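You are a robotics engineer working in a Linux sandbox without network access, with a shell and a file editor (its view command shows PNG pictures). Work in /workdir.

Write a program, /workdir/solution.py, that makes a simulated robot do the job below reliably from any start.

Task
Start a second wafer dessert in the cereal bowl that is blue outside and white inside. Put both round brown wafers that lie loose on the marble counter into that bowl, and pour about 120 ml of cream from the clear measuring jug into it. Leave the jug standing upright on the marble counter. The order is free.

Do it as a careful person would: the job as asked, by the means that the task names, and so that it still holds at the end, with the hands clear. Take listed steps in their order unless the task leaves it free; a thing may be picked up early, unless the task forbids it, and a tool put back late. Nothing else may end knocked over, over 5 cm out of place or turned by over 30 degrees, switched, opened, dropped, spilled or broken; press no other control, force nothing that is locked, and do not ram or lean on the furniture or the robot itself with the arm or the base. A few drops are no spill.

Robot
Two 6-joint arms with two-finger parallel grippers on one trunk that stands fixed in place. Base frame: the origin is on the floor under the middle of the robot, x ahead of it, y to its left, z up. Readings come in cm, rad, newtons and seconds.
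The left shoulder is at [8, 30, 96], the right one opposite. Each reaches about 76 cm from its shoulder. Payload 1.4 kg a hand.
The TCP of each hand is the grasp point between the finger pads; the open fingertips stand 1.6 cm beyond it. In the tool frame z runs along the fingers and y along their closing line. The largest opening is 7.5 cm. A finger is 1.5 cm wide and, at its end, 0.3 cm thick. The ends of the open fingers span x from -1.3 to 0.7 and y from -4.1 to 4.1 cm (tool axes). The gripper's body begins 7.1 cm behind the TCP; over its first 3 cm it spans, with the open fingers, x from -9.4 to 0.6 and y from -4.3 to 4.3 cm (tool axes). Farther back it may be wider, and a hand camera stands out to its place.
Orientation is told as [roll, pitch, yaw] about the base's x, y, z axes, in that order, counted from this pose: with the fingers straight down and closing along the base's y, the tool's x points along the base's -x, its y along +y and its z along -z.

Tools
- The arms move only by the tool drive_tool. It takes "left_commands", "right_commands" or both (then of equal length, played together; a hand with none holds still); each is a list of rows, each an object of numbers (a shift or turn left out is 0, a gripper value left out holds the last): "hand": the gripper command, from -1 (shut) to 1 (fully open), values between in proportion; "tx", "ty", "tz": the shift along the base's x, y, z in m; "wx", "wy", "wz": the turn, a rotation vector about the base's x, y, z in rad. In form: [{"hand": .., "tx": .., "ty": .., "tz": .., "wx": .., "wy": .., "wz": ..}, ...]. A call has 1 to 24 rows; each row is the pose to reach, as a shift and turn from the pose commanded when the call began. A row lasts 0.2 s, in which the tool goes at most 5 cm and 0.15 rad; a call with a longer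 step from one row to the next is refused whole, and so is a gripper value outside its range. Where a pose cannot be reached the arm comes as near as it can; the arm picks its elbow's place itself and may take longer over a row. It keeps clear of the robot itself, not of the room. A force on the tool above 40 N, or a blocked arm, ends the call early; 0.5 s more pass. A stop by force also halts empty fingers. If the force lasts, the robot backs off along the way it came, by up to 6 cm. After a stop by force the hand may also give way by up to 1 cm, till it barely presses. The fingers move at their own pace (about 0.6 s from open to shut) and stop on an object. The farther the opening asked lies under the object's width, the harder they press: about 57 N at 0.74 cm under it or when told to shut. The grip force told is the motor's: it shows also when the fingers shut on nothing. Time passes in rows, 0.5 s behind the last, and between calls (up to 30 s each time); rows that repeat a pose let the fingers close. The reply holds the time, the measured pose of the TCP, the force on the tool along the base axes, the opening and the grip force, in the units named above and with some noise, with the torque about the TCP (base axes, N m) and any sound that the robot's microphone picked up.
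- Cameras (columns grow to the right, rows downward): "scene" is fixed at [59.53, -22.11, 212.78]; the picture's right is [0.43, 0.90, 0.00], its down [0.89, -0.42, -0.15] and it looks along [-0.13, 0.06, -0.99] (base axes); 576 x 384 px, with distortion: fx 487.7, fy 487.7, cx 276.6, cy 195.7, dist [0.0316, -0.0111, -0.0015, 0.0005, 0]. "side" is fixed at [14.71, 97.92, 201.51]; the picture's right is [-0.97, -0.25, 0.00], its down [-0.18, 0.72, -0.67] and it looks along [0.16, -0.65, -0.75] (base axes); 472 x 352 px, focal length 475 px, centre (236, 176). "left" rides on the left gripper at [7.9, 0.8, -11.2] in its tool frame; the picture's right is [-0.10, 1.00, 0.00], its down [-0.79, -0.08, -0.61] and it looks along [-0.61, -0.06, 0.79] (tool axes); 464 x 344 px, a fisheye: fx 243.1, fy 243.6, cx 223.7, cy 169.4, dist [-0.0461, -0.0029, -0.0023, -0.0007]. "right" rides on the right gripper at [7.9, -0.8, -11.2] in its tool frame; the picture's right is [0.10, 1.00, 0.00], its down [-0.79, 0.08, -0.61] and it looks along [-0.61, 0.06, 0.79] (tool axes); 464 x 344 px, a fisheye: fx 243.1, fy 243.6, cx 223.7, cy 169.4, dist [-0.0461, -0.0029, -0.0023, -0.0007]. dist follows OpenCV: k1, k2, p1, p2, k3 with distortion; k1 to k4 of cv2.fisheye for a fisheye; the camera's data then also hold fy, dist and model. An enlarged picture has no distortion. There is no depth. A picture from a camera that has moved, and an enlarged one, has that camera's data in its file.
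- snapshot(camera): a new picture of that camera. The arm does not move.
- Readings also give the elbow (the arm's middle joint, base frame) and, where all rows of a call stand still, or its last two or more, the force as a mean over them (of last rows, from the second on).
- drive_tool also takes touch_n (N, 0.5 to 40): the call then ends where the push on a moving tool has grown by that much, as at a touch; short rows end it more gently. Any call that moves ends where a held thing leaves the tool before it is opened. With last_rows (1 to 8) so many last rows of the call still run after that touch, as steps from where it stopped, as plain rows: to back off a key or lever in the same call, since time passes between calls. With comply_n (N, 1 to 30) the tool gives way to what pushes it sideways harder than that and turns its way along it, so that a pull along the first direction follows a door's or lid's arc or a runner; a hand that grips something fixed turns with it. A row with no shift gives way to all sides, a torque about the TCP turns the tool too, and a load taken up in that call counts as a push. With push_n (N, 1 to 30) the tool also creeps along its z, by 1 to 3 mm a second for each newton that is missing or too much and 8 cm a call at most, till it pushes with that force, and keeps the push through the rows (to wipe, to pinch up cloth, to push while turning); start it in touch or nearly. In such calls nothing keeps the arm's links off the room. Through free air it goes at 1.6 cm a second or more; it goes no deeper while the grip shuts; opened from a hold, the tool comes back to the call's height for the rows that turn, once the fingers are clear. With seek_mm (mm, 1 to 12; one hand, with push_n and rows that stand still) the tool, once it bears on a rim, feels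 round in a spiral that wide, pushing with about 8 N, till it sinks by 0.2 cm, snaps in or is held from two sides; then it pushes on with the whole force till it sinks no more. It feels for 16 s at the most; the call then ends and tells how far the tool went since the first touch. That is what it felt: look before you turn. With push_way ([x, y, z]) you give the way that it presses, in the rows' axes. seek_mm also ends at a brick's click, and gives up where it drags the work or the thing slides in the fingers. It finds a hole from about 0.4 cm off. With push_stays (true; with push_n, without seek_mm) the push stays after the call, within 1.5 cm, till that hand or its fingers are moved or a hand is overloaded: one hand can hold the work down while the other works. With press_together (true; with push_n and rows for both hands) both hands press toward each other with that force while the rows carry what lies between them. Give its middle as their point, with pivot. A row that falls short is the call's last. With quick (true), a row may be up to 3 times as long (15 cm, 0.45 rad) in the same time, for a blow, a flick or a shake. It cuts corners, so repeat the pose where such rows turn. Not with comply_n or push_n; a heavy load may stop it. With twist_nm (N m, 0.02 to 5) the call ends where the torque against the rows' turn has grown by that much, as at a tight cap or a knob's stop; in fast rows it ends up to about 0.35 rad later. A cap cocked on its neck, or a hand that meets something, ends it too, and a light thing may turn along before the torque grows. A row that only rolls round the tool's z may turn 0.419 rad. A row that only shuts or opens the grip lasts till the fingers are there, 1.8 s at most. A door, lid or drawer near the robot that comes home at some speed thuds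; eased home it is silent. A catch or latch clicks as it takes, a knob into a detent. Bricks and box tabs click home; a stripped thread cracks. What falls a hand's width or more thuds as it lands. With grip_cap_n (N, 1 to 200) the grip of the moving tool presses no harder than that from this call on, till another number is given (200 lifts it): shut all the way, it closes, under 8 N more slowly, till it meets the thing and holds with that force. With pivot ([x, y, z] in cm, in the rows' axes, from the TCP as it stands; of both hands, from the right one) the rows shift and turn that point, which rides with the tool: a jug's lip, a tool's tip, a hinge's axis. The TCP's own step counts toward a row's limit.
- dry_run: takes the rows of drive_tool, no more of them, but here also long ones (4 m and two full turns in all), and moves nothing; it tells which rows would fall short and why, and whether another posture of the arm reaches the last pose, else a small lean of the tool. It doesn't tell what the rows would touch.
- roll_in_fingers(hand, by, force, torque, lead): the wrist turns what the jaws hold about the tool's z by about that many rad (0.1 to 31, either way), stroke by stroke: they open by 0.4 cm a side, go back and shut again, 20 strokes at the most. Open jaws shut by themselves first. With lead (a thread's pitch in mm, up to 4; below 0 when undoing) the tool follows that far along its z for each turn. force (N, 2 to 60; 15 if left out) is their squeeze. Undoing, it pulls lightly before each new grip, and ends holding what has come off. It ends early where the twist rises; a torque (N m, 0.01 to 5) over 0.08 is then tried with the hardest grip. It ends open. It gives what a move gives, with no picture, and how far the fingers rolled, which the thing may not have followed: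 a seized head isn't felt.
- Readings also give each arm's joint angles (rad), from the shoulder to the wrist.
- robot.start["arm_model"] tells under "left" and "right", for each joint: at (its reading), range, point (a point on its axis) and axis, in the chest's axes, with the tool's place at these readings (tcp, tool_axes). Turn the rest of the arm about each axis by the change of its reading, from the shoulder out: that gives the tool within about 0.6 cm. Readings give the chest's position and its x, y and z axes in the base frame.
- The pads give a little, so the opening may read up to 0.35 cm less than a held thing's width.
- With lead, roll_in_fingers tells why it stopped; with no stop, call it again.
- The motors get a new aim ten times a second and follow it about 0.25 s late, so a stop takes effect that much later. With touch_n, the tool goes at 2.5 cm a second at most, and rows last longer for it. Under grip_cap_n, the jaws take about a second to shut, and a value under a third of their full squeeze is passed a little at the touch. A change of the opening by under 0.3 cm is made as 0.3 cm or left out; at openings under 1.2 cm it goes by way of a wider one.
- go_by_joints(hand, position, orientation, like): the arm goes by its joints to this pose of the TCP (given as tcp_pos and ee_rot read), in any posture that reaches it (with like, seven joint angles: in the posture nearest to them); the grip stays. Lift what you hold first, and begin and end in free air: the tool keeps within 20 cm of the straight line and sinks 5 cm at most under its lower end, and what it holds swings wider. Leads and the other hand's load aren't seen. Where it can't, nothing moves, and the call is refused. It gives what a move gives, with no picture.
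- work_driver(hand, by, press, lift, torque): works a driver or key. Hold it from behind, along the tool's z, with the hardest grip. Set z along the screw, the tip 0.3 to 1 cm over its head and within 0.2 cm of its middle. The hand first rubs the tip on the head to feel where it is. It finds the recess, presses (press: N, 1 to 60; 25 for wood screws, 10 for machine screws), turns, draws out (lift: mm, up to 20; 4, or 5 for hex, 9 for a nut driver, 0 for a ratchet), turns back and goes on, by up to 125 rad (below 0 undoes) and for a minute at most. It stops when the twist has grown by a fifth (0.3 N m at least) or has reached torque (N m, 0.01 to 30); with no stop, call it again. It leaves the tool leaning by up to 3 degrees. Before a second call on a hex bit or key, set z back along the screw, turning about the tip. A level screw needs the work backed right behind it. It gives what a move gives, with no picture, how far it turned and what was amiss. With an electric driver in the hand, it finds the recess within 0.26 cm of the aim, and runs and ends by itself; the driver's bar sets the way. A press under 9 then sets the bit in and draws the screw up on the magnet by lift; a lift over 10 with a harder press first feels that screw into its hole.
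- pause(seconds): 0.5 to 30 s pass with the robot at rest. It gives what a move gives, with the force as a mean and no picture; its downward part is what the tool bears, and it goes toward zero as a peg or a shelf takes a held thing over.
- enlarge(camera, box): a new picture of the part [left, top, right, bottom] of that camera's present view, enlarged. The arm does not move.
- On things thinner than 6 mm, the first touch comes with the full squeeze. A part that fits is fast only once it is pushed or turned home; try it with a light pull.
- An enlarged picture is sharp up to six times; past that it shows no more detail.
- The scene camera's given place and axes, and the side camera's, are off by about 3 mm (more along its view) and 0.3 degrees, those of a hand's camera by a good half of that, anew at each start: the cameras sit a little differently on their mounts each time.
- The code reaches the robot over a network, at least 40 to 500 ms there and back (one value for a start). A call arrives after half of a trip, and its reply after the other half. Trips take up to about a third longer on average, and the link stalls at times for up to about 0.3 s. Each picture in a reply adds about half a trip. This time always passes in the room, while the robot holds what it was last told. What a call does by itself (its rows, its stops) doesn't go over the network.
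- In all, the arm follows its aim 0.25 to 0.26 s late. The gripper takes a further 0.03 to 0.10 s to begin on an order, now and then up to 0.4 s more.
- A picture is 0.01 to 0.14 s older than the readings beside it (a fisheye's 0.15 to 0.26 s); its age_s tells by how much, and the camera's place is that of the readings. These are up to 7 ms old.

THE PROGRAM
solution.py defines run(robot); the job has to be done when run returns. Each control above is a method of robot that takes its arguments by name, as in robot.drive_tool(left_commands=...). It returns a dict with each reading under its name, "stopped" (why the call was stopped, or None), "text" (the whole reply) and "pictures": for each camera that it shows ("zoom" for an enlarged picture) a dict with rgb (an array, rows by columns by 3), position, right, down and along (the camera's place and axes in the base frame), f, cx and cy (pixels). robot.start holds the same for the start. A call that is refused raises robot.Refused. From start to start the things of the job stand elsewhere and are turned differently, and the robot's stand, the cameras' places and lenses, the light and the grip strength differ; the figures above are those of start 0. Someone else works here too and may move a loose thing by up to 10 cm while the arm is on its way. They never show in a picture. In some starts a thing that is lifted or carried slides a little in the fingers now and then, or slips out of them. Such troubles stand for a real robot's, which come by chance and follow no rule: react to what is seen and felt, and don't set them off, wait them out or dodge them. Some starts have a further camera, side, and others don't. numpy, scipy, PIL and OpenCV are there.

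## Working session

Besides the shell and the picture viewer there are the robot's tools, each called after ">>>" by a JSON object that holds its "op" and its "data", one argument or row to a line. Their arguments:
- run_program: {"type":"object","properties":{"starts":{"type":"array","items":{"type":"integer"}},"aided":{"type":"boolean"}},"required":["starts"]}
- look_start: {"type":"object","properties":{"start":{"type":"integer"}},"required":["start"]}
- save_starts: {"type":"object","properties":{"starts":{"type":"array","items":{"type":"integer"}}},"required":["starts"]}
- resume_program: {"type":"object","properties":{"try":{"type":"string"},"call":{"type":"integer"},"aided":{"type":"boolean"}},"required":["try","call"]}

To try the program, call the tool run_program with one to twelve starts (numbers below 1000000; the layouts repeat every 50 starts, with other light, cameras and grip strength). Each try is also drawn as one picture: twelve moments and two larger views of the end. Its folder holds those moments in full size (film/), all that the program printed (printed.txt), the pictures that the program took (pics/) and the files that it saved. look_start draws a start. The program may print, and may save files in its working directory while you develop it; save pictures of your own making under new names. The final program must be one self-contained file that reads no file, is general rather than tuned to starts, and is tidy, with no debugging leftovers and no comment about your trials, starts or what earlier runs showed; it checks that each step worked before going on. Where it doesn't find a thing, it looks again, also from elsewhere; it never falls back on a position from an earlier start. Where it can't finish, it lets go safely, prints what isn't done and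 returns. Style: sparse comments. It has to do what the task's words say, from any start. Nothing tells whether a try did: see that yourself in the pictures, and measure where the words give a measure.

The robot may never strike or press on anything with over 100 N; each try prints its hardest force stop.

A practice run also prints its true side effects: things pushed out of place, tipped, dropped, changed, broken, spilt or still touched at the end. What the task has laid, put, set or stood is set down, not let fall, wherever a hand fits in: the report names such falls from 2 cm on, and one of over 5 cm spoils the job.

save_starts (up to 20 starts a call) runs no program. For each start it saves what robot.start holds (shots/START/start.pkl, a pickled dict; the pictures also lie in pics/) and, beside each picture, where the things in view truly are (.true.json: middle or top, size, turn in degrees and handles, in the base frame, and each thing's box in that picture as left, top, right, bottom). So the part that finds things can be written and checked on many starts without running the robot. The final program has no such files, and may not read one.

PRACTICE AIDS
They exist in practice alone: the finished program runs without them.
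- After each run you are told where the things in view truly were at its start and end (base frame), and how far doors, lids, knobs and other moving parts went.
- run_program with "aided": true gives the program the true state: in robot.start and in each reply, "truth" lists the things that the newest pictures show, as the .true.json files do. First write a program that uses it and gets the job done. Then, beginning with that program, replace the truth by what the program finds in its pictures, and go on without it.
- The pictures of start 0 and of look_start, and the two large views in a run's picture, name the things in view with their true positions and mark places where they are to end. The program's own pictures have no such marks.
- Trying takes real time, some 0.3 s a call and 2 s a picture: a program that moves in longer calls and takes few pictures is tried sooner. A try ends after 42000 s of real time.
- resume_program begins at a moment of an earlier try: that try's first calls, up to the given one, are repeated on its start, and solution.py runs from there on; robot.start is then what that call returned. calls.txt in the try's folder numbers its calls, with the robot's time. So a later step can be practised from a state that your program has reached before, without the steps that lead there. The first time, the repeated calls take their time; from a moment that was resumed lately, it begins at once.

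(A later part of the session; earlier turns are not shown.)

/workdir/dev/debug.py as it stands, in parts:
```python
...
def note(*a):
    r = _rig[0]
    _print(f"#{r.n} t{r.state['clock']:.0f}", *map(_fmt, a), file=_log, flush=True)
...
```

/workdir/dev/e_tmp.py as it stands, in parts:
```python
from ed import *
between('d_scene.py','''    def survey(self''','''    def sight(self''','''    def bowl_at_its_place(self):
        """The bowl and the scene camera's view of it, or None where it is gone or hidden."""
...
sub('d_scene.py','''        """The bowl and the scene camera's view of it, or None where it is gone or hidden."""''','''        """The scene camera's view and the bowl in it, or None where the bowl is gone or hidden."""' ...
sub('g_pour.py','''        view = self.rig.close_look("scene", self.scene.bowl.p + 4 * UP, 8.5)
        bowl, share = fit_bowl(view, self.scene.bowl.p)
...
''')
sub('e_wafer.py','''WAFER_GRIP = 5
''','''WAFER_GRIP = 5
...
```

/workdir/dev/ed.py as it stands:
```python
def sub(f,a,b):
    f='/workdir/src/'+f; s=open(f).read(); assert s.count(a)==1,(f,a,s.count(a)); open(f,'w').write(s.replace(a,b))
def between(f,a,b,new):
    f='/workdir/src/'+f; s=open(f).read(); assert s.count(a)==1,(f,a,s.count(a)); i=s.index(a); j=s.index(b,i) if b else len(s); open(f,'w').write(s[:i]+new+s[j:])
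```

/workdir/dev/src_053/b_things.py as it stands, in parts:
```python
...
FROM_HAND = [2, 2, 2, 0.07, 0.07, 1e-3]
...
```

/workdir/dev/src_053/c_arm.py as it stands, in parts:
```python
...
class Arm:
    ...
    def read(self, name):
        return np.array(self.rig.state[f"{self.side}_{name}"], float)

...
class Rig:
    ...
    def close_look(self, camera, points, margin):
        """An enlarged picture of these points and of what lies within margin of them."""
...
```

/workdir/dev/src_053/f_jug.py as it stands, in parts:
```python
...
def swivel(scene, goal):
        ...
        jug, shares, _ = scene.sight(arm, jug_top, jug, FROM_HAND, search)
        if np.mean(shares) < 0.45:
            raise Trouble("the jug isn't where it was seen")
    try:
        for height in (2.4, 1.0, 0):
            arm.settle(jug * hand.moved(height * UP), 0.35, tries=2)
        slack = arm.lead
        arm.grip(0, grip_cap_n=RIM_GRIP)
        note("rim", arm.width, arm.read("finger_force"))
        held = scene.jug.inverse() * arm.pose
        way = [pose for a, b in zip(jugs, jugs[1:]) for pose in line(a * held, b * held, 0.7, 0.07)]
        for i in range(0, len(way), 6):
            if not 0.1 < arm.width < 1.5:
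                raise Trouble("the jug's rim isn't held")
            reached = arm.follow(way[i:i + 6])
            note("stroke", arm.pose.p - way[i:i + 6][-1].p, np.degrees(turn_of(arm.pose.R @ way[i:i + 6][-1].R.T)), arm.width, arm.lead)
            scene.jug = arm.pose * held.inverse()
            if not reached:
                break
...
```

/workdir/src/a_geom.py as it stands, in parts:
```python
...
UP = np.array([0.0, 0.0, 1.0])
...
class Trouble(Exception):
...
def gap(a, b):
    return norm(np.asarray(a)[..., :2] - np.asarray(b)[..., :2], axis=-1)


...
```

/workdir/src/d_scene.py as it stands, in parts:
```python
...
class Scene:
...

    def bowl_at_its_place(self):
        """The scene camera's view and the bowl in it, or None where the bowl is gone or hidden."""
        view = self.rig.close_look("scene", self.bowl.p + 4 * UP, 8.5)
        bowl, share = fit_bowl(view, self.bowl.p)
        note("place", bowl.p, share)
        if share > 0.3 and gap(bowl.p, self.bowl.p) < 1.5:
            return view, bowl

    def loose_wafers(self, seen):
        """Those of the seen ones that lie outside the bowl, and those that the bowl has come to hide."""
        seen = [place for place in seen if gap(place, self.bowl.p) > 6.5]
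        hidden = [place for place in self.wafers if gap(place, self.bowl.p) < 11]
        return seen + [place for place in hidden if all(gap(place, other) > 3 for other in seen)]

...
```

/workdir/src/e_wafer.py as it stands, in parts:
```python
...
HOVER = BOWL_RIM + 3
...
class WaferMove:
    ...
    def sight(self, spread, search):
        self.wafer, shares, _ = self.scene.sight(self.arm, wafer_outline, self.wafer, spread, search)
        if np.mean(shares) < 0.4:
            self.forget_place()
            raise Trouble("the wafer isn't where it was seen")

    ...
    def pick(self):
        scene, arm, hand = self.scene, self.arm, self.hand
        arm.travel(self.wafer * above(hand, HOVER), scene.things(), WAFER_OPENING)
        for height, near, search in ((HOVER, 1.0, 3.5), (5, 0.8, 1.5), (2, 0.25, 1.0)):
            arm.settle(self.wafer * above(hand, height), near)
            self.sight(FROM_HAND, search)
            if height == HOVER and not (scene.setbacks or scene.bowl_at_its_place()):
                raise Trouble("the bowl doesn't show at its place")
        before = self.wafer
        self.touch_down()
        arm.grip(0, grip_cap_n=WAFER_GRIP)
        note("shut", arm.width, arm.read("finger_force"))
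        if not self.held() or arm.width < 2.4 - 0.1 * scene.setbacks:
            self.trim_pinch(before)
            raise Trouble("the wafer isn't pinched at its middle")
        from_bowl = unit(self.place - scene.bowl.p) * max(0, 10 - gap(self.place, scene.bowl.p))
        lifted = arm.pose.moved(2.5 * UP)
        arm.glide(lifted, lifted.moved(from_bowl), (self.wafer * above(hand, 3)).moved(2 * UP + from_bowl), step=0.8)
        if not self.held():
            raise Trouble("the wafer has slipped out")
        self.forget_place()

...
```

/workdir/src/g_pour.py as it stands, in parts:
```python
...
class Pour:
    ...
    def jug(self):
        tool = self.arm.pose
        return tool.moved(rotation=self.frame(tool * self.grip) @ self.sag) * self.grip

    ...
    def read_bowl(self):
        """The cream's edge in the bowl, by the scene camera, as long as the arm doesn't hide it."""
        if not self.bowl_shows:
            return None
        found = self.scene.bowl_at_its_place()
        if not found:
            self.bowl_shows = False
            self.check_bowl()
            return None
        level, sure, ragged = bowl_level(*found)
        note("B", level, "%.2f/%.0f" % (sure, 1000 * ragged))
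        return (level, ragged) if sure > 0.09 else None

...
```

>>> {"op": "run_program", "data": {
  "starts": [414,264,405,411,422,433],
  "aided": true
}}

```text
start 414: the program ran to its end; ended at 256 s after 154 calls; force stops 0; side effects: dessert bowl was pushed out of place; picture: runs/056_start414/film.png
truly, at the start (base frame, cm): vanilla wafer middle [72.8, 21.6, 90.4], turned -19.0 degrees; cereal bowl middle [66.3, 4.3, 93.4], turned -28.0 degrees; vanilla wafer middle [52.8, -1.3, 90.4], turned 134.0 degrees; measuring jug middle [58.9, -22.9, 97.2], turned -176.0 degrees; counter front top [61.0, -5.0, 90.0], turned -90.0 degrees; right dish cupboard door middle [52.4, -31.9, 51.1], turned to 0.0 degrees (shut 0.0, open 108.0); top utensil unit drawer middle [72.3, 53.0, 78.0], slid to 0.0 (shut 0.0, open 47.5); kitchen scale tare button middle [69.8, 59.9, 91.9], slid to -0.0 (shut 0.0, open 0.2)
truly, at the end (base frame, cm): vanilla wafer middle [66.0, -6.2, 91.2], turned -133.0 degrees; cereal bowl middle [64.1, -6.6, 93.4], turned -42.0 degrees; vanilla wafer middle [64.8, -5.0, 91.6], turned 155.0 degrees; measuring jug middle [58.9, -22.9, 97.2], turned -176.0 degrees; counter front top [61.0, -5.0, 90.0], turned -90.0 degrees
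truly, parts that move: right dish cupboard door turns from 0 (shut) to 108 (open) degrees: 0 at the start, 0 to 0 on the way, 0 at the end; top utensil unit drawer slides from 0 (shut) to 475 (open) mm: 0 at the start, 0 to 0 on the way, 0 at the end; kitchen scale tare button slides from 0 (shut) to 2 (open) mm: -0 at the start, -0 to -0 on the way, -0 at the end; left dish cupboard door turns from 0 (shut) to 108 (open) degrees: 0 at the start, 0 to 0 on the way, 0 at the end
A step failed: the left hand doesn't get to its place.
A step failed: the wafer isn't pinched at its middle.
A step failed: the wafer isn't pinched at its middle.
laid 2

start 264: the program ran to its end; ended at 117 s after 66 calls; force stops 0; side effects: none; picture: runs/056_start264/film.png
truly, at the start (base frame, cm): vanilla wafer middle [72.8, 21.6, 90.4], turned -19.0 degrees; cereal bowl middle [66.3, 4.3, 93.4], turned -28.0 degrees; vanilla wafer middle [52.8, -1.3, 90.4], turned 134.0 degrees; measuring jug middle [58.9, -22.9, 97.2], turned -176.0 degrees; counter front top [61.0, -5.0, 90.0], turned -90.0 degrees; right dish cupboard door middle [52.4, -31.9, 51.1], turned to 0.0 degrees (shut 0.0, open 108.0); top utensil unit drawer middle [72.3, 53.0, 78.0], slid to 0.0 (shut 0.0, open 47.5); kitchen scale tare button middle [69.8, 59.9, 91.9], slid to -0.0 (shut 0.0, open 0.2)
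truly, at the end (base frame, cm): vanilla wafer middle [67.6, 2.4, 91.7], turned -31.0 degrees; cereal bowl middle [66.3, 4.3, 93.4], turned -28.0 degrees; vanilla wafer middle [68.2, 3.8, 91.2], turned 164.0 degrees; measuring jug middle [58.9, -22.9, 97.2], turned -176.0 degrees; counter front top [61.0, -5.0, 90.0], turned -90.0 degrees
truly, parts that move: right dish cupboard door turns from 0 (shut) to 108 (open) degrees: 0 at the start, 0 to 0 on the way, 0 at the end; top utensil unit drawer slides from 0 (shut) to 475 (open) mm: 0 at the start, 0 to 0 on the way, 0 at the end; kitchen scale tare button slides from 0 (shut) to 2 (open) mm: -0 at the start, -0 to -0 on the way, -0 at the end; left dish cupboard door turns from 0 (shut) to 108 (open) degrees: 0 at the start, 0 to 0 on the way, 0 at the end
laid 2

start 405: the program ran to its end; ended at 108 s after 57 calls; force stops 0; side effects: none; picture: runs/056_start405/film.png
truly, at the start (base frame, cm): vanilla wafer middle [49.1, 21.1, 90.4], turned -23.0 degrees; cereal bowl middle [44.5, -1.2, 93.4], turned -9.0 degrees; vanilla wafer middle [38.5, -16.3, 90.4], turned -134.0 degrees; measuring jug middle [50.7, -35.2, 97.2], turned 158.0 degrees; counter front top [46.0, -10.0, 90.0], turned -90.0 degrees; kitchen scale tare button middle [54.8, 54.9, 91.9], slid to -0.0 (shut 0.0, open 0.2); top utensil unit drawer middle [57.3, 48.0, 78.0], slid to 0.0 (shut 0.0, open 47.5); stemless glass middle [72.0, 39.0, 96.0], turned -92.0 degrees
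truly, at the end (base frame, cm): vanilla wafer middle [43.0, -0.1, 91.2], turned 7.0 degrees; cereal bowl middle [44.5, -1.2, 93.4], turned -9.0 degrees; vanilla wafer middle [43.5, -3.0, 91.2], turned -43.0 degrees; measuring jug middle [50.7, -35.2, 97.2], turned 158.0 degrees; counter front top [46.0, -10.0, 90.0], turned -90.0 degrees; kitchen scale tare button middle [54.8, 54.9, 91.9], slid to -0.0 (shut 0.0, open 0.2)
truly, parts that move: kitchen scale tare button slides from 0 (shut) to 2 (open) mm: -0 at the start, -0 to -0 on the way, -0 at the end; top utensil unit drawer slides from 0 (shut) to 475 (open) mm: 0 at the start, 0 to 0 on the way, 0 at the end; second utensil unit drawer slides from 0 (shut) to 475 (open) mm: 0 at the start, 0 to 0 on the way, 0 at the end
laid 2

start 411: the program ran to its end; ended at 100 s after 61 calls; force stops 0; side effects: none; picture: runs/056_start411/film.png
truly, at the start (base frame, cm): vanilla wafer middle [52.6, 14.7, 90.4], turned 156.0 degrees; cereal bowl middle [58.0, 0.5, 93.4], turned 93.0 degrees; vanilla wafer middle [46.6, -1.6, 90.4], turned 4.0 degrees; measuring jug middle [53.0, -27.7, 97.2], turned 148.0 degrees; counter front top [51.0, -5.0, 90.0], turned -90.0 degrees; right dish cupboard door middle [42.4, -31.9, 51.1], turned to 0.0 degrees (shut 0.0, open 108.0); top utensil unit drawer middle [62.3, 53.0, 78.0], slid to 0.0 (shut 0.0, open 47.5); kitchen scale tare button middle [59.8, 59.9, 91.9], slid to -0.0 (shut 0.0, open 0.2)
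truly, at the end (base frame, cm): vanilla wafer middle [58.7, -1.5, 91.7], turned 170.0 degrees; cereal bowl middle [58.0, 0.5, 93.4], turned 93.0 degrees; vanilla wafer middle [58.6, 0.1, 91.2], turned -4.0 degrees; measuring jug middle [53.0, -27.7, 97.2], turned 148.0 degrees; counter front top [51.0, -5.0, 90.0], turned -90.0 degrees; kitchen scale tare button middle [59.8, 59.9, 91.9], slid to -0.0 (shut 0.0, open 0.2)
truly, parts that move: right dish cupboard door turns from 0 (shut) to 108 (open) degrees: 0 at the start, 0 to 0 on the way, 0 at the end; top utensil unit drawer slides from 0 (shut) to 475 (open) mm: 0 at the start, 0 to 0 on the way, 0 at the end; kitchen scale tare button slides from 0 (shut) to 2 (open) mm: -0 at the start, -0 to -0 on the way, -0 at the end
laid 2

start 422: the program ran to its end; ended at 108 s after 63 calls; force stops 0; side effects: none; picture: runs/056_start422/film.png
truly, at the start (base frame, cm): vanilla wafer middle [51.5, 10.6, 90.4], turned 46.0 degrees; cereal bowl middle [50.6, -10.8, 93.4], turned 79.0 degrees; vanilla wafer middle [37.4, -18.0, 90.4], turned -151.0 degrees; measuring jug middle [49.8, -31.8, 97.2], turned -124.0 degrees; counter front top [46.0, -10.0, 90.0], turned -90.0 degrees; kitchen scale tare button middle [54.8, 54.9, 91.9], slid to -0.0 (shut 0.0, open 0.2); top utensil unit drawer middle [57.3, 48.0, 78.0], slid to 0.0 (shut 0.0, open 47.5); stemless glass middle [72.0, 39.0, 96.0], turned -92.0 degrees
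truly, at the end (base frame, cm): vanilla wafer middle [52.3, -10.5, 91.2], turned 43.0 degrees; cereal bowl middle [50.6, -10.8, 93.4], turned 80.0 degrees; vanilla wafer middle [49.7, -11.7, 91.2], turned -93.0 degrees; measuring jug middle [49.8, -31.8, 97.2], turned -124.0 degrees; counter front top [46.0, -10.0, 90.0], turned -90.0 degrees; kitchen scale tare button middle [54.8, 54.9, 91.9], slid to -0.0 (shut 0.0, open 0.2)
truly, parts that move: kitchen scale tare button slides from 0 (shut) to 2 (open) mm: -0 at the start, -0 to -0 on the way, -0 at the end; top utensil unit drawer slides from 0 (shut) to 475 (open) mm: 0 at the start, 0 to 0 on the way, 0 at the end; right dish cupboard door turns from 0 (shut) to 108 (open) degrees: 0 at the start, 0 to 0 on the way, 0 at the end
laid 2

start 433: the program ran to its end; ended at 100 s after 59 calls; force stops 0; side effects: none; picture: runs/056_start433/film.png
truly, at the start (base frame, cm): vanilla wafer middle [61.5, 19.3, 90.4], turned 179.0 degrees; cereal bowl middle [48.4, 6.3, 93.4], turned 146.0 degrees; vanilla wafer middle [44.4, -7.5, 90.4], turned -74.0 degrees; measuring jug middle [56.8, -18.8, 97.2], turned 82.0 degrees; counter front top [51.0, -5.0, 90.0], turned -90.0 degrees; right dish cupboard door middle [42.4, -31.9, 51.1], turned to 0.0 degrees (shut 0.0, open 108.0); top utensil unit drawer middle [62.3, 53.0, 78.0], slid to 0.0 (shut 0.0, open 47.5); kitchen scale tare button middle [59.8, 59.9, 91.9], slid to -0.0 (shut 0.0, open 0.2)
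truly, at the end (base frame, cm): vanilla wafer middle [49.4, 6.6, 91.3], turned 122.0 degrees; cereal bowl middle [48.4, 6.3, 93.4], turned 146.0 degrees; vanilla wafer middle [47.5, 7.7, 91.2], turned -74.0 degrees; measuring jug middle [56.8, -18.8, 97.2], turned 82.0 degrees; counter front top [51.0, -5.0, 90.0], turned -90.0 degrees; kitchen scale tare button middle [59.8, 59.9, 91.9], slid to -0.0 (shut 0.0, open 0.2)
truly, parts that move: right dish cupboard door turns from 0 (shut) to 108 (open) degrees: 0 at the start, 0 to 0 on the way, 0 at the end; top utensil unit drawer slides from 0 (shut) to 475 (open) mm: 0 at the start, 0 to 0 on the way, 0 at the end; kitchen scale tare button slides from 0 (shut) to 2 (open) mm: -0 at the start, -0 to -0 on the way, -0 at the end; left dish cupboard door turns from 0 (shut) to 108 (open) degrees: 0 at the start, 0 to 0 on the way, 0 at the end
A step failed: the move stopped in row 8 (left hand): the held thing left the tool.
A step failed: the move stopped in row 7 (left hand): the held thing left the tool.
laid 2
```

```bash
cd /workdir; ls runs/056_start414 runs/056_start414/pics | head -100 | tr '\n' ' '; echo; cut -c1-230 runs/056_start414/log.txt | head -90
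```

```text
runs/056_start414: calls.txt film film.png log.txt pics printed.txt solution.py  runs/056_start414/pics: 000_left.json 000_left.png 000_right.json 000_right.png 000_scene.json 000_scene.png 000_side.json 000_side.png 006_scene.json 006_scene.png 007_zoom.json 007_zoom.png 008_zoom.json 008_zoom.png 011_zoom.json 011_zoom.png 012_zoom.json 012_zoom.png 016_zoom.json 016_zoom.png 026_scene.json 026_scene.png 027_zoom.json 027_zoom.png 028_zoom.json 028_zoom.png 031_zoom.json 031_zoom.png 033_zoom.json 033_zoom.png 038_zoom.json 038_zoom.png 042_zoom.json 042_zoom.png 045_zoom.json 045_zoom.png 062_scene.json 062_scene.png 063_zoom.json 063_zoom.png 064_zoom.json 064_zoom.png 067_zoom.json 067_zoom.png 068_zoom.json 068_zoom.png 070_zoom.json 070_zoom.png 073_zoom.json 073_zoom.png 077_zoom.json 077_zoom.png 086_zoom.json 086_zoom.png 091_scene.json 091_scene.png 092_zoom.json 092_zoom.png 093_zoom.json 093_zoom.png 097_zoom.json 097_zoom.png 099_zoom.json 099_zoom.png 101_zoom.json 101_zoom.png 107_zoom.json 107_zoom.png 109_zoom.json 109_zoom.png 117_zoom.json 117_zoom.png 122_scene.json 122_scene.png 123_zoom.json 123_zoom.png 124_zoom.json 124_zoom.png 128_zoom.json 128_zoom.png 130_zoom.json 130_zoom.png 132_zoom.json 132_zoom.png 135_zoom.json 135_zoom.png 140_zoom.json 140_zoom.png 149_scene.json 149_scene.png 
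#1 t2       TRUE wafer [72.80 21.60 90.40] yaw -19.00 tilt 0
#1 t2       TRUE wafer [52.80 -1.30 90.40] yaw 134.00 tilt 0
#1 t2       TRUE bowl [66.30 4.30 93.40] yaw -28.00 tilt 0
#1 t2       TRUE jug [58.90 -22.90 97.20] yaw -176.00 tilt 0
#6 t8 locate scene fit_bowl [66.12  4.24 90.  ] 0.00 1.00
#6 t8 calm 0.90 0.32
#7 t8 locate scene fit_jug [ 60.32 -22.86  90.  ] -176.62 1.00
#7 t8 survey [[52.5 -1.5 90. ] [72.5 21.5 90. ]] 0.00
#7 t8 state 0 0.00 [0.00 0.00 0.00]
#7 t8 plan [[2.06 left -50.00 35.00] [-2.46 right 0.00 35.00]]
#9 t20 sight wafer_outline [52.94 -2.43 90.67] [ 0.44 -0.93  0.67] [-2.6  -2.74  0.  ] [1. 1.]
#10 t20 place [66.11  4.24 90.  ] 0.81
#11 t23       TRUE bowl [60.50 -3.70 93.40] yaw -45.00 tilt 0
#14 t25 sight wafer_outline [52.72 -2.3  90.57] [-0.22  0.13 -0.1 ] [-0.92 -0.18 -0.  ] [1. 1.]
#15 t27       TRUE bowl [62.40 -5.30 93.70] yaw -43.00 tilt 5
#16 t28       TRUE bowl [64.10 -6.60 93.40] yaw -42.00 tilt 0
#19 t32 PRINT A step failed: the left hand doesn't get to its place.
#22 t37 locate scene fit_bowl [63.99 -6.66 90.  ] 0.00 1.00
#22 t37 calm 0.90 0.28
#23 t37 locate scene fit_jug [ 60.32 -22.86  90.  ] -176.61 1.00
#23 t37 survey [[52.5 -1.5 90. ] [72.5 21.5 90. ]] 0.00
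#23 t37 state 0 0.00 [0.00 0.00 0.00]
#23 t37 plan [[-6.11 left -10.00 51.00]]
#25 t48 sight wafer_outline [72.96 21.09 91.07] [ 0.46 -0.41  1.07] [-0.73 -2.01 -0.  ] [1. 1.]
#27 t50 sight wafer_outline [72.75 21.38 90.93] [-0.21  0.28 -0.14] [-0.27 -0.87  0.  ] [1. 1.]
#31 t53 sight wafer_outline [72.65 21.48 90.84] [-0.1   0.1  -0.09] [-0.35 -1.27  0.  ] [1. 1.]
#35 t58 sight wafer_outline [72.52 21.75 90.74] [-0.13  0.27 -0.1 ] [-0.12 -0.74  0.  ] [1. 1.]
#35 t58 miss -0.58 0.23 0.04 [-0.39 -0.02 -1.72  0.    0.04 -0.  ]
#37 t62 sight wafer_outline [72.57 21.85 90.72] [ 0.05  0.11 -0.02] [-0.14 -0.35 -0.  ] [1. 1.]
#37 t62 miss -0.14 0.21 -0.01 [-0.5   0.09 -1.75  0.    0.04 -0.  ]
#38 t64       TRUE wafer [72.70 21.30 90.40] yaw -17.00 tilt 1
#38 t64 shut 2.74 7.0
#39 t67       TRUE wafer [70.60 21.90 93.00] yaw -17.00 tilt 2
#40 t70       TRUE wafer [51.90 13.20 99.70] yaw -76.00 tilt 12
#41 t72       TRUE wafer [52.60 9.90 95.00] yaw -78.00 tilt 11
#42 t73       TRUE wafer [52.80 10.00 93.90] yaw -77.00 tilt 12
#43 t75       TRUE wafer [53.40 9.10 91.40] yaw -77.00 tilt 12
#43 t75       TRUE wafer [52.80 -1.30 90.40] yaw 134.00 tilt 0
#44 t76       TRUE wafer [53.70 8.50 90.40] yaw -76.00 tilt 1
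#47 t79 TEXT 3  left hand out of reach, approached as far as the arm can: row 1 (row 1: the arm can't take that pose from this posture; short by 0.0 cm and 0.052 rad)
#51 t85 locate scene fit_bowl [63.99 -6.66 90.  ] 0.00 1.00
#51 t85 calm 0.90 0.28
#52 t85 locate scene fit_jug [ 60.32 -22.86  90.  ] -176.60 1.00
#52 t85 survey [[52.5 -1.5 90. ] [53.5  8.5 90. ]] 0.00
#52 t85 state 0 0.00 [0.00 0.00 0.00]
#52 t85 plan [[-1.75 left -50.00 35.00] [6.47 right 0.00 35.00]]
#54 t95 sight wafer_outline [53.47 -0.54 90.17] [0.97 0.96 0.17] [-0.52 -4.22  0.  ] [1. 1.]
#55 t95 place [63.97 -6.65 90.  ] 0.86
#57 t98 sight wafer_outline [53.26 -0.68 90.1 ] [-0.21 -0.14 -0.07] [ 0.25 -0.29  0.  ] [1. 1.]
#60 t100 sight wafer_outline [53.33 -0.92 90.33] [ 0.07 -0.24  0.23] [ 0.49 -0.11  0.  ] [1. 1.]
#63 t104 sight wafer_outline [53.29 -0.94 90.29] [-0.05 -0.02 -0.05] [ 0.23 -0.21  0.  ] [1. 1.]
#63 t104 miss -0.08 -0.03 -0.17 [-0.09 -0.14 -1.97 -0.01  0.03 -0.  ]
#64 t107       TRUE wafer [52.40 -0.90 90.40] yaw 143.00 tilt 0
#64 t107 shut 2.19 4.0
#70 t113 sight wafer_outline [52.92 -0.2  90.42] [-0.41  0.72  0.08] [ 0.45 -0.06  0.  ] [1. 1.]
#70 t113 trim [-0.41  0.72  0.08] -0.08
#72 t116 PRINT A step failed: the wafer isn't pinched at its middle.
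#75 t121 locate scene fit_bowl [63.99 -6.66 90.  ] 0.00 1.00
#75 t121 calm 0.90 0.29
#76 t121 locate scene fit_jug [ 60.32 -22.86  90.  ] -176.61 1.00
#76 t121 survey [[52.5 -1.  90. ] [53.5  8.5 90. ]] 0.00
#76 t121 state 0 0.00 [0.00 0.00 0.00]
#76 t121 plan [[-1.75 left -60.00 35.00] [5.83 right 40.00 40.00]]
#79 t132 sight wafer_outline [54.36  9.46 90.6 ] [0.86 0.96 0.6 ] [ 1.2  -4.12 -0.  ] [1. 1.]
#81 t134 sight wafer_outline [54.14  9.37 90.62] [-0.23 -0.09  0.02] [ 0.56 -0.16  0.  ] [1. 1.]
#83 t136 sight wafer_outline [54.04  9.34 90.47] [-0.1  -0.04 -0.15] [ 0.75 -0.06  0.  ] [1. 1.]
#88 t142 sight wafer_outline [54.01  9.22 90.57] [-0.03 -0.12  0.1 ] [ 0.42 -0.14  0.  ] [1. 1.]
#88 t142 miss -0.22 -0.26 -0.15 [-0.2  -0.11 -1.86 -0.02  0.02 -0.  ]
#90 t145 sight wafer_outline [54.09  9.14 90.61] [ 0.08 -0.07  0.03] [ 0.22 -0.05  0.  ] [1. 1.]
#90 t145 miss 0.01 -0.26 -0.12 [-0.12 -0.23 -1.86 -0.02  0.02 -0.  ]
#91 t149       TRUE wafer [51.60 8.00 90.40] yaw -88.00 tilt 0
#91 t149 shut 0.08 0.5
#97 t155 sight wafer_outline [51.74  8.76 90.75] [-2.3  -0.58  0.28] [-0.64  0.95 -0.  ] [1. 1.]
#97 t155 trim [-2.13  1.04  0.28] -0.28
#99 t158 PRINT A step failed: the wafer isn't pinched at its middle.
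#102 t163 locate scene fit_bowl [63.99 -6.66 90.  ] 0.00 1.00
#102 t163 calm 0.90 0.29
#103 t163 locate scene fit_jug [ 60.32 -22.86  90.  ] -176.61 1.00
#103 t163 survey [[51.5  8.  90. ] [52.5 -1.  90. ]] 0.00
#103 t163 state 0 0.00 [0.00 0.00 0.00]
#103 t163 plan [[-1.37 left -50.00 35.00] [6.73 right 60.00 40.00]]
#106 t175 sight wafer_outline [51.78  9.02 90.87] [0.28 1.02 0.87] [ 0.59 -2.2  -0.  ] [1. 1.]
#108 t177 sight wafer_outline [51.65  8.81 90.79] [-0.14 -0.21 -0.08] [ 0.71 -0.23  0.  ] [1. 1.]
#110 t179 sight wafer_outline [51.58  8.73 90.69] [-0.06 -0.09 -0.1 ] [ 1.   -0.03  0.  ] [1. 1.]
#113 t183 sight wafer_outline [51.53  8.7  90.6 ] [-0.05 -0.03 -0.09] [ 0.4  -0.09  0.  ] [1. 1.]
#113 t183 miss -0.03 0.11 -0.07 [-0.18  0.06 -1.99 -0.02  0.02 -0.  ]
#114 t185 shut 2.75 3.9
#115 t188       TRUE wafer [50.60 7.10 92.70] yaw -88.00 tilt 1
#116 t190       TRUE wafer [62.30 -7.20 99.40] yaw -131.00 tilt 7
#117 t190 sight bowl_from_aside [64.48 -6.39 90.74] [0.5  0.27 0.74] [ 0.94 -1.57 -0.  ] [0.97 0.97 0.93]
```

View /workdir/runs/056_start414/film.png

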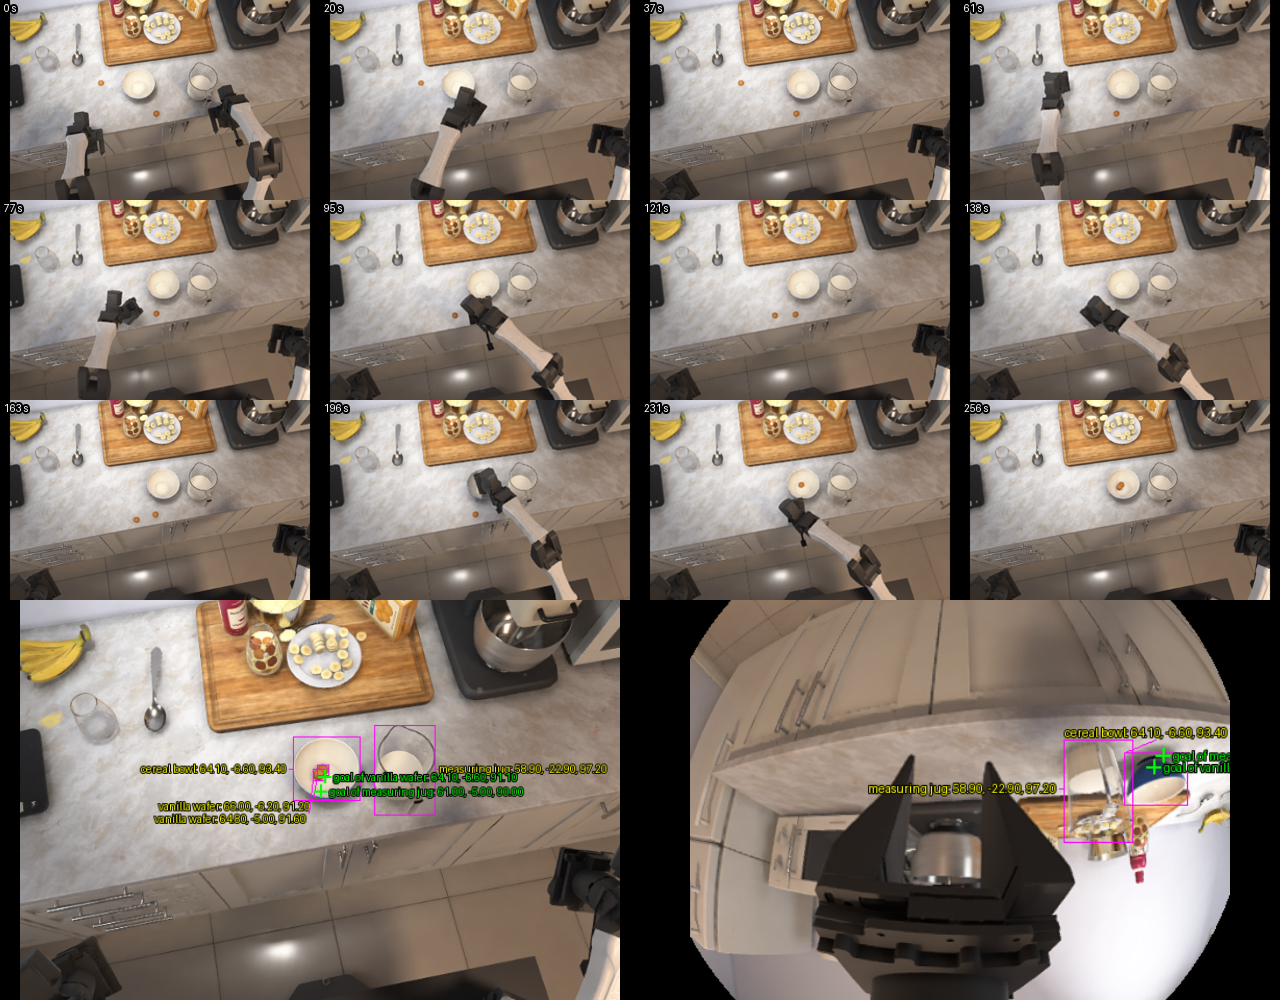

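```bash
cd /workdir; grep -h " place " runs/056_start*/log.txt | awk '{print $NF}' | tr '\n' ' '; echo; sed -n 8,24p runs/056_start414/calls.txt | cut -c1-200; python3 -c "
from PIL import Image
ims=[Image.open(f'runs/056_start414/pics/{n}_zoom.png').convert('RGB').resize((400,320)) for n in ('011','012','016')]
o=Image.new('RGB',(1200,320))
for i,m in enumerate(ims): o.paste(m,(400*i,0))
o.save('/tmp/m1.png')"; cat dev/debug.py
```

```text
0.83 1.00 1.00 1.00 0.88 0.83 0.81 0.86 0.94 0.94 1.00 1.00 
8 20.3 s drive_tool
9 20.4 s enlarge
10 20.8 s enlarge
11 22.7 s drive_tool
12 23.8 s drive_tool
13 24.7 s drive_tool
14 24.8 s enlarge
15 26.7 s drive_tool
16 28.3 s drive_tool
17 29.5 s drive_tool
18 30.6 s drive_tool
19 31.9 s drive_tool
20 37.4 s drive_tool
21 37.5 s snapshot
22 38.2 s enlarge
23 38.8 s enlarge
24 48.0 s drive_tool


# ---- dev only ----
import re as _re
np.set_printoptions(precision=2, suppress=True, linewidth=200)
_rig = []
_log = open("log.txt", "w")
def _fmt(a):
    if isinstance(a, (float, np.floating)): return f"{a:.2f}"
    if isinstance(a, (list, tuple)): return "[" + " ".join(_fmt(x) for x in a) + "]"
    return str(a)
_print = print
def note(*a):
    r = _rig[0]
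    _print(f"#{r.n} t{r.state['clock']:.0f}", *map(_fmt, a), file=_log, flush=True)
def print(*a):
    _print(*a); note("PRINT", *a)
_init, _call = Rig.__init__, Rig.call
def _i(self, robot):
    _rig[:] = [self]; self.n = 0; self.last = {}; _init(self, robot)
def _c(self, name, **k):
    r = _call(self, name, **k); self.n += 1
    if name == "drive_tool":
        odd = [l for l in r["text"].splitlines() if not _re.match(r"\s*(clock|left_|right_|chest|truth|\[|\w+ joints allow)", l)]
        rows = len(k.get("left_commands") or k.get("right_commands"))
        if r["stopped"] or len(odd) > 1 or (odd and len(odd[0]) > 40): note("TEXT", rows, "stopped" if r["stopped"] else "", " | ".join(odd)[:400])
    seen = {}
    for t in r.get("truth", []):
        if t["name"] in ("vanilla wafer", "cereal bowl", "measuring jug") and (t["name"] != "vanilla wafer" or t["centre"][0] < 76):
            seen.setdefault(t["name"], []).append(t)
    for n, ts in seen.items():
        for t in ts:
            key = np.r_[t["centre"], t.get("tilt", 0) / 5, (t.get("yaw", 0) / 10 if "jug" in n else 0)]
            old = self.last.setdefault(n, [])
            if not any(np.abs(key - o).max() < 0.25 for o in old[-6:]):
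                old.append(key); note("      TRUE", n.split()[1], t["centre"], "yaw", t.get("yaw"), "tilt", t.get("tilt"))
    return r
Rig.__init__, Rig.call = _i, _c

def lag(arm):
    def exact(pose):
        q = arm.joints.copy()
        for _ in range(8):
            p, R, places, axes = arm.chain.forward(q[None])
            J = np.concatenate([np.cross(axes[0], p[0] - places[0]), axes[0]], -1).T
            q += np.linalg.solve(J, Pose(p[0], R[0]).way_to(pose))
        return q
    return "dq" + str(np.round(1000 * (exact(arm.aimed) - exact(arm.pose))[1:4]).astype(int)) + " q2 %.3f" % arm.joints[1]
```

View /tmp/m1.png

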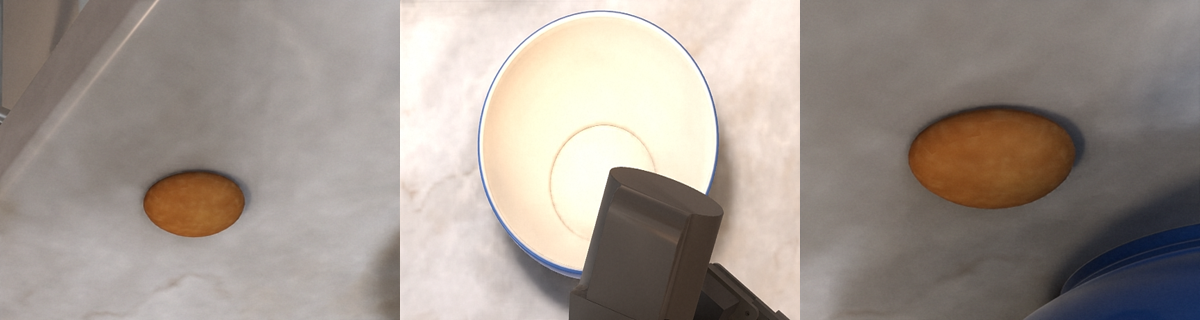

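```bash
cd /workdir/dev; cat > /tmp/e1.py <<'EOF'
from ed import *
between('d_scene.py','    def bowl_at_its_place(self):','    def loose_wafers','''    def at_its_place(self, thing):
        """The scene camera's view and the bowl or the jug in it, or None where that is gone or hidden."""
        measure, height, margin = (fit_bowl, 4, 8.5) if thing is self.bowl else (fit_jug, 8, 11)
        view = self.rig.close_look("scene", thing.p + height * UP, margin)
        pose, share = measure(view, thing.p)
        note("place", pose.p, share)
        if share > 0.3 and gap(pose.p, thing.p) < 1.5:
            return view, pose

    def check_neighbours(self, place):
        """Someone may move a thing into the hand's way. One that keeps failing to show is hidden by the arm."""
        for name, thing in (("bowl", self.bowl), ("jug", self.jug)):
            if 0 < gap(thing.p, place) < 28 and self.setbacks < 3 and not self.at_its_place(thing):
                raise Trouble(f"the {name} doesn't show at its place")

''')
sub('e_wafer.py','''            self.sight(FROM_HAND, search)
            if height == HOVER and not (scene.setbacks or scene.bowl_at_its_place()):
                raise Trouble("the bowl doesn't show at its place")
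''','''            scene.check_neighbours(self.place)
            self.sight(FROM_HAND, search)
''')
sub('g_pour.py','self.scene.bowl_at_its_place()','self.scene.at_its_place(self.scene.bowl)')
sub('f_jug.py','''        note("rim", arm.width, arm.read("finger_force"))
''','''        note("rim", arm.width, arm.read("finger_force"))
        scene.check_neighbours(scene.jug.p)
''')
EOF
PYTHONPATH=. python3 /tmp/e1.py; cd ..; sh dev/build.sh dev/x21.py; grep -n "held = scene.jug" -B8 -A6 src/f_jug.py
```

```text
1734 solution.py
118-            raise Trouble("the jug isn't where it was seen")
119-    try:
120-        for height in (2.4, 1.0, 0):
121-            arm.settle(jug * hand.moved(height * UP), 0.35, tries=2)
122-        slack = arm.lead
123-        arm.grip(0, grip_cap_n=RIM_GRIP)
124-        note("rim", arm.width, arm.read("finger_force"))
125-        scene.check_neighbours(scene.jug.p)
126:        held = scene.jug.inverse() * arm.pose
127-        way = [pose for a, b in zip(jugs, jugs[1:]) for pose in line(a * held, b * held, 0.7, 0.07)]
128-        for i in range(0, len(way), 6):
129-            if not 0.1 < arm.width < 1.5:
130-                raise Trouble("the jug's rim isn't held")
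131-            reached = arm.follow(way[i:i + 6])
132-            note("stroke", arm.pose.p - way[i:i + 6][-1].p, np.degrees(turn_of(arm.pose.R @ way[i:i + 6][-1].R.T)), arm.width, arm.lead)
```

>>> {"op": "run_program", "data": {
  "starts": [414,407,418,426,437],
  "aided": true
}}

```text
start 414: the program ran to its end; ended at 111 s after 70 calls; force stops 0; side effects: none; picture: runs/057_start414/film.png
truly, at the start (base frame, cm): vanilla wafer middle [72.8, 21.6, 90.4], turned -19.0 degrees; cereal bowl middle [66.3, 4.3, 93.4], turned -28.0 degrees; vanilla wafer middle [52.8, -1.3, 90.4], turned 134.0 degrees; measuring jug middle [58.9, -22.9, 97.2], turned -176.0 degrees; counter front top [61.0, -5.0, 90.0], turned -90.0 degrees; right dish cupboard door middle [52.4, -31.9, 51.1], turned to 0.0 degrees (shut 0.0, open 108.0); top utensil unit drawer middle [72.3, 53.0, 78.0], slid to 0.0 (shut 0.0, open 47.5); kitchen scale tare button middle [69.8, 59.9, 91.9], slid to -0.0 (shut 0.0, open 0.2)
truly, at the end (base frame, cm): vanilla wafer middle [68.6, 2.9, 92.0], turned -38.0 degrees; cereal bowl middle [66.3, 4.3, 93.4], turned -28.0 degrees; vanilla wafer middle [67.8, 3.5, 91.2], turned 166.0 degrees; measuring jug middle [58.9, -22.9, 97.2], turned -176.0 degrees; counter front top [61.0, -5.0, 90.0], turned -90.0 degrees
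truly, parts that move: right dish cupboard door turns from 0 (shut) to 108 (open) degrees: 0 at the start, 0 to 0 on the way, 0 at the end; top utensil unit drawer slides from 0 (shut) to 475 (open) mm: 0 at the start, 0 to 0 on the way, 0 at the end; kitchen scale tare button slides from 0 (shut) to 2 (open) mm: -0 at the start, -0 to -0 on the way, -0 at the end; left dish cupboard door turns from 0 (shut) to 108 (open) degrees: 0 at the start, 0 to 0 on the way, 0 at the end
laid 2

start 407: the program ran to its end; ended at 179 s after 118 calls; force stops 0; side effects: none; picture: runs/057_start407/film.png
truly, at the start (base frame, cm): vanilla wafer middle [54.5, 23.3, 90.4], turned -16.0 degrees; cereal bowl middle [66.4, 9.4, 93.4], turned 79.0 degrees; vanilla wafer middle [50.7, 6.5, 90.4], turned -9.0 degrees; measuring jug middle [62.2, -18.9, 97.2], turned 28.0 degrees; counter front top [61.0, 5.0, 90.0], turned -90.0 degrees; right dish cupboard door middle [52.4, -21.9, 51.1], turned to 0.0 degrees (shut 0.0, open 108.0); left dish cupboard door middle [52.4, 17.9, 51.1], turned to 0.0 degrees (shut 0.0, open 108.0)
truly, at the end (base frame, cm): vanilla wafer middle [67.6, 7.5, 91.7], turned -9.0 degrees; cereal bowl middle [66.4, 9.4, 93.4], turned 79.0 degrees; vanilla wafer middle [67.9, 9.0, 91.2], turned 38.0 degrees; measuring jug middle [62.2, -18.9, 97.2], turned 28.0 degrees; counter front top [61.0, 5.0, 90.0], turned -90.0 degrees
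truly, parts that move: right dish cupboard door turns from 0 (shut) to 108 (open) degrees: 0 at the start, 0 to 0 on the way, 0 at the end; left dish cupboard door turns from 0 (shut) to 108 (open) degrees: 0 at the start, 0 to 0 on the way, 0 at the end; top utensil unit drawer slides from 0 (shut) to 475 (open) mm: 0 at the start, 0 to 0 on the way, 0 at the end
A step failed: the wafer isn't pinched at its middle.
A step failed: the wafer isn't pinched at its middle.
laid 2

start 418: the program ran to its end; ended at 129 s after 91 calls; force stops 0; side effects: none; picture: runs/057_start418/film.png
truly, at the start (base frame, cm): vanilla wafer middle [57.6, 23.0, 90.4], turned 37.0 degrees; cereal bowl middle [66.0, 12.0, 93.4], turned -90.0 degrees; vanilla wafer middle [55.0, 6.9, 90.4], turned 38.0 degrees; measuring jug middle [64.0, -13.2, 97.2], turned -55.0 degrees; counter front top [61.0, 5.0, 90.0], turned -90.0 degrees; right dish cupboard door middle [52.4, -21.9, 51.1], turned to 0.0 degrees (shut 0.0, open 108.0); left dish cupboard door middle [52.4, 17.9, 51.1], turned to 0.0 degrees (shut 0.0, open 108.0)
truly, at the end (base frame, cm): vanilla wafer middle [66.3, 11.7, 91.7], turned 93.0 degrees; cereal bowl middle [66.0, 12.0, 93.4], turned -90.0 degrees; vanilla wafer middle [67.7, 11.3, 91.2], turned 24.0 degrees; measuring jug middle [64.0, -13.2, 97.2], turned -55.0 degrees; counter front top [61.0, 5.0, 90.0], turned -90.0 degrees
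truly, parts that move: right dish cupboard door turns from 0 (shut) to 108 (open) degrees: 0 at the start, 0 to 0 on the way, 0 at the end; left dish cupboard door turns from 0 (shut) to 108 (open) degrees: 0 at the start, 0 to 0 on the way, 0 at the end; top utensil unit drawer slides from 0 (shut) to 475 (open) mm: 0 at the start, 0 to 0 on the way, 0 at the end
A step failed: the wafer isn't pinched at its middle.
laid 2

start 426: the program ran to its end; ended at 233 s after 118 calls; force stops 0; side effects: none; picture: runs/057_start426/film.png
truly, at the start (base frame, cm): vanilla wafer middle [54.5, 17.5, 90.4], turned -142.0 degrees; cereal bowl middle [53.5, -3.1, 93.4], turned -91.0 degrees; vanilla wafer middle [41.1, -8.6, 90.4], turned 161.0 degrees; measuring jug middle [41.8, -33.6, 97.2], turned -102.0 degrees; counter front top [46.0, -10.0, 90.0], turned -90.0 degrees; kitchen scale tare button middle [54.8, 54.9, 91.9], slid to -0.0 (shut 0.0, open 0.2); top utensil unit drawer middle [57.3, 48.0, 78.0], slid to 0.0 (shut 0.0, open 47.5); stemless glass middle [72.0, 39.0, 96.0], turned -92.0 degrees
truly, at the end (base frame, cm): vanilla wafer middle [51.8, -2.0, 91.2], turned -127.0 degrees; cereal bowl middle [53.5, -3.1, 93.4], turned -91.0 degrees; vanilla wafer middle [54.7, -4.0, 91.2], turned 154.0 degrees; measuring jug middle [41.8, -33.6, 97.2], turned -102.0 degrees; counter front top [46.0, -10.0, 90.0], turned -90.0 degrees; kitchen scale tare button middle [54.8, 54.9, 91.9], slid to -0.0 (shut 0.0, open 0.2)
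truly, parts that move: kitchen scale tare button slides from 0 (shut) to 2 (open) mm: -0 at the start, -0 to -0 on the way, -0 at the end; top utensil unit drawer slides from 0 (shut) to 475 (open) mm: 0 at the start, 0 to 0 on the way, 0 at the end; second utensil unit drawer slides from 0 (shut) to 475 (open) mm: 0 at the start, 0 to 0 on the way, 0 at the end
A step failed: the wafer isn't pinched at its middle.
A step failed: the wafer isn't pinched at its middle.
laid 2

start 437: the program ran to its end; ended at 109 s after 67 calls; force stops 0; side effects: none; picture: runs/057_start437/film.png
truly, at the start (base frame, cm): vanilla wafer middle [49.6, 18.7, 90.4], turned 162.0 degrees; cereal bowl middle [56.0, -3.0, 93.4], turned -90.0 degrees; vanilla wafer middle [44.4, -10.6, 90.4], turned -155.0 degrees; measuring jug middle [54.3, -30.6, 97.2], turned -23.0 degrees; counter front top [51.0, -10.0, 90.0], turned -90.0 degrees; top utensil unit drawer middle [62.3, 48.0, 78.0], slid to 0.0 (shut 0.0, open 47.5); kitchen scale tare button middle [59.8, 54.9, 91.9], slid to -0.0 (shut 0.0, open 0.2); right dish cupboard door middle [42.4, -36.9, 51.1], turned to 0.0 degrees (shut 0.0, open 108.0); second utensil unit drawer middle [62.3, 48.0, 63.6], slid to 0.0 (shut 0.0, open 47.5)
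truly, at the end (base frame, cm): vanilla wafer middle [56.8, -4.9, 91.2], turned 153.0 degrees; cereal bowl middle [56.0, -3.0, 93.4], turned -90.0 degrees; vanilla wafer middle [57.2, -2.1, 91.2], turned -84.0 degrees; measuring jug middle [54.3, -30.6, 97.2], turned -23.0 degrees; counter front top [51.0, -10.0, 90.0], turned -90.0 degrees; kitchen scale tare button middle [59.8, 54.9, 91.9], slid to -0.0 (shut 0.0, open 0.2)
truly, parts that move: top utensil unit drawer slides from 0 (shut) to 475 (open) mm: 0 at the start, 0 to 0 on the way, 0 at the end; kitchen scale tare button slides from 0 (shut) to 2 (open) mm: -0 at the start, -0 to -0 on the way, -0 at the end; right dish cupboard door turns from 0 (shut) to 108 (open) degrees: 0 at the start, 0 to 0 on the way, 0 at the end; second utensil unit drawer slides from 0 (shut) to 475 (open) mm: 0 at the start, 0 to 0 on the way, 0 at the end; left dish cupboard door turns from 0 (shut) to 108 (open) degrees: 0 at the start, 0 to 0 on the way, 0 at the end
laid 2
```

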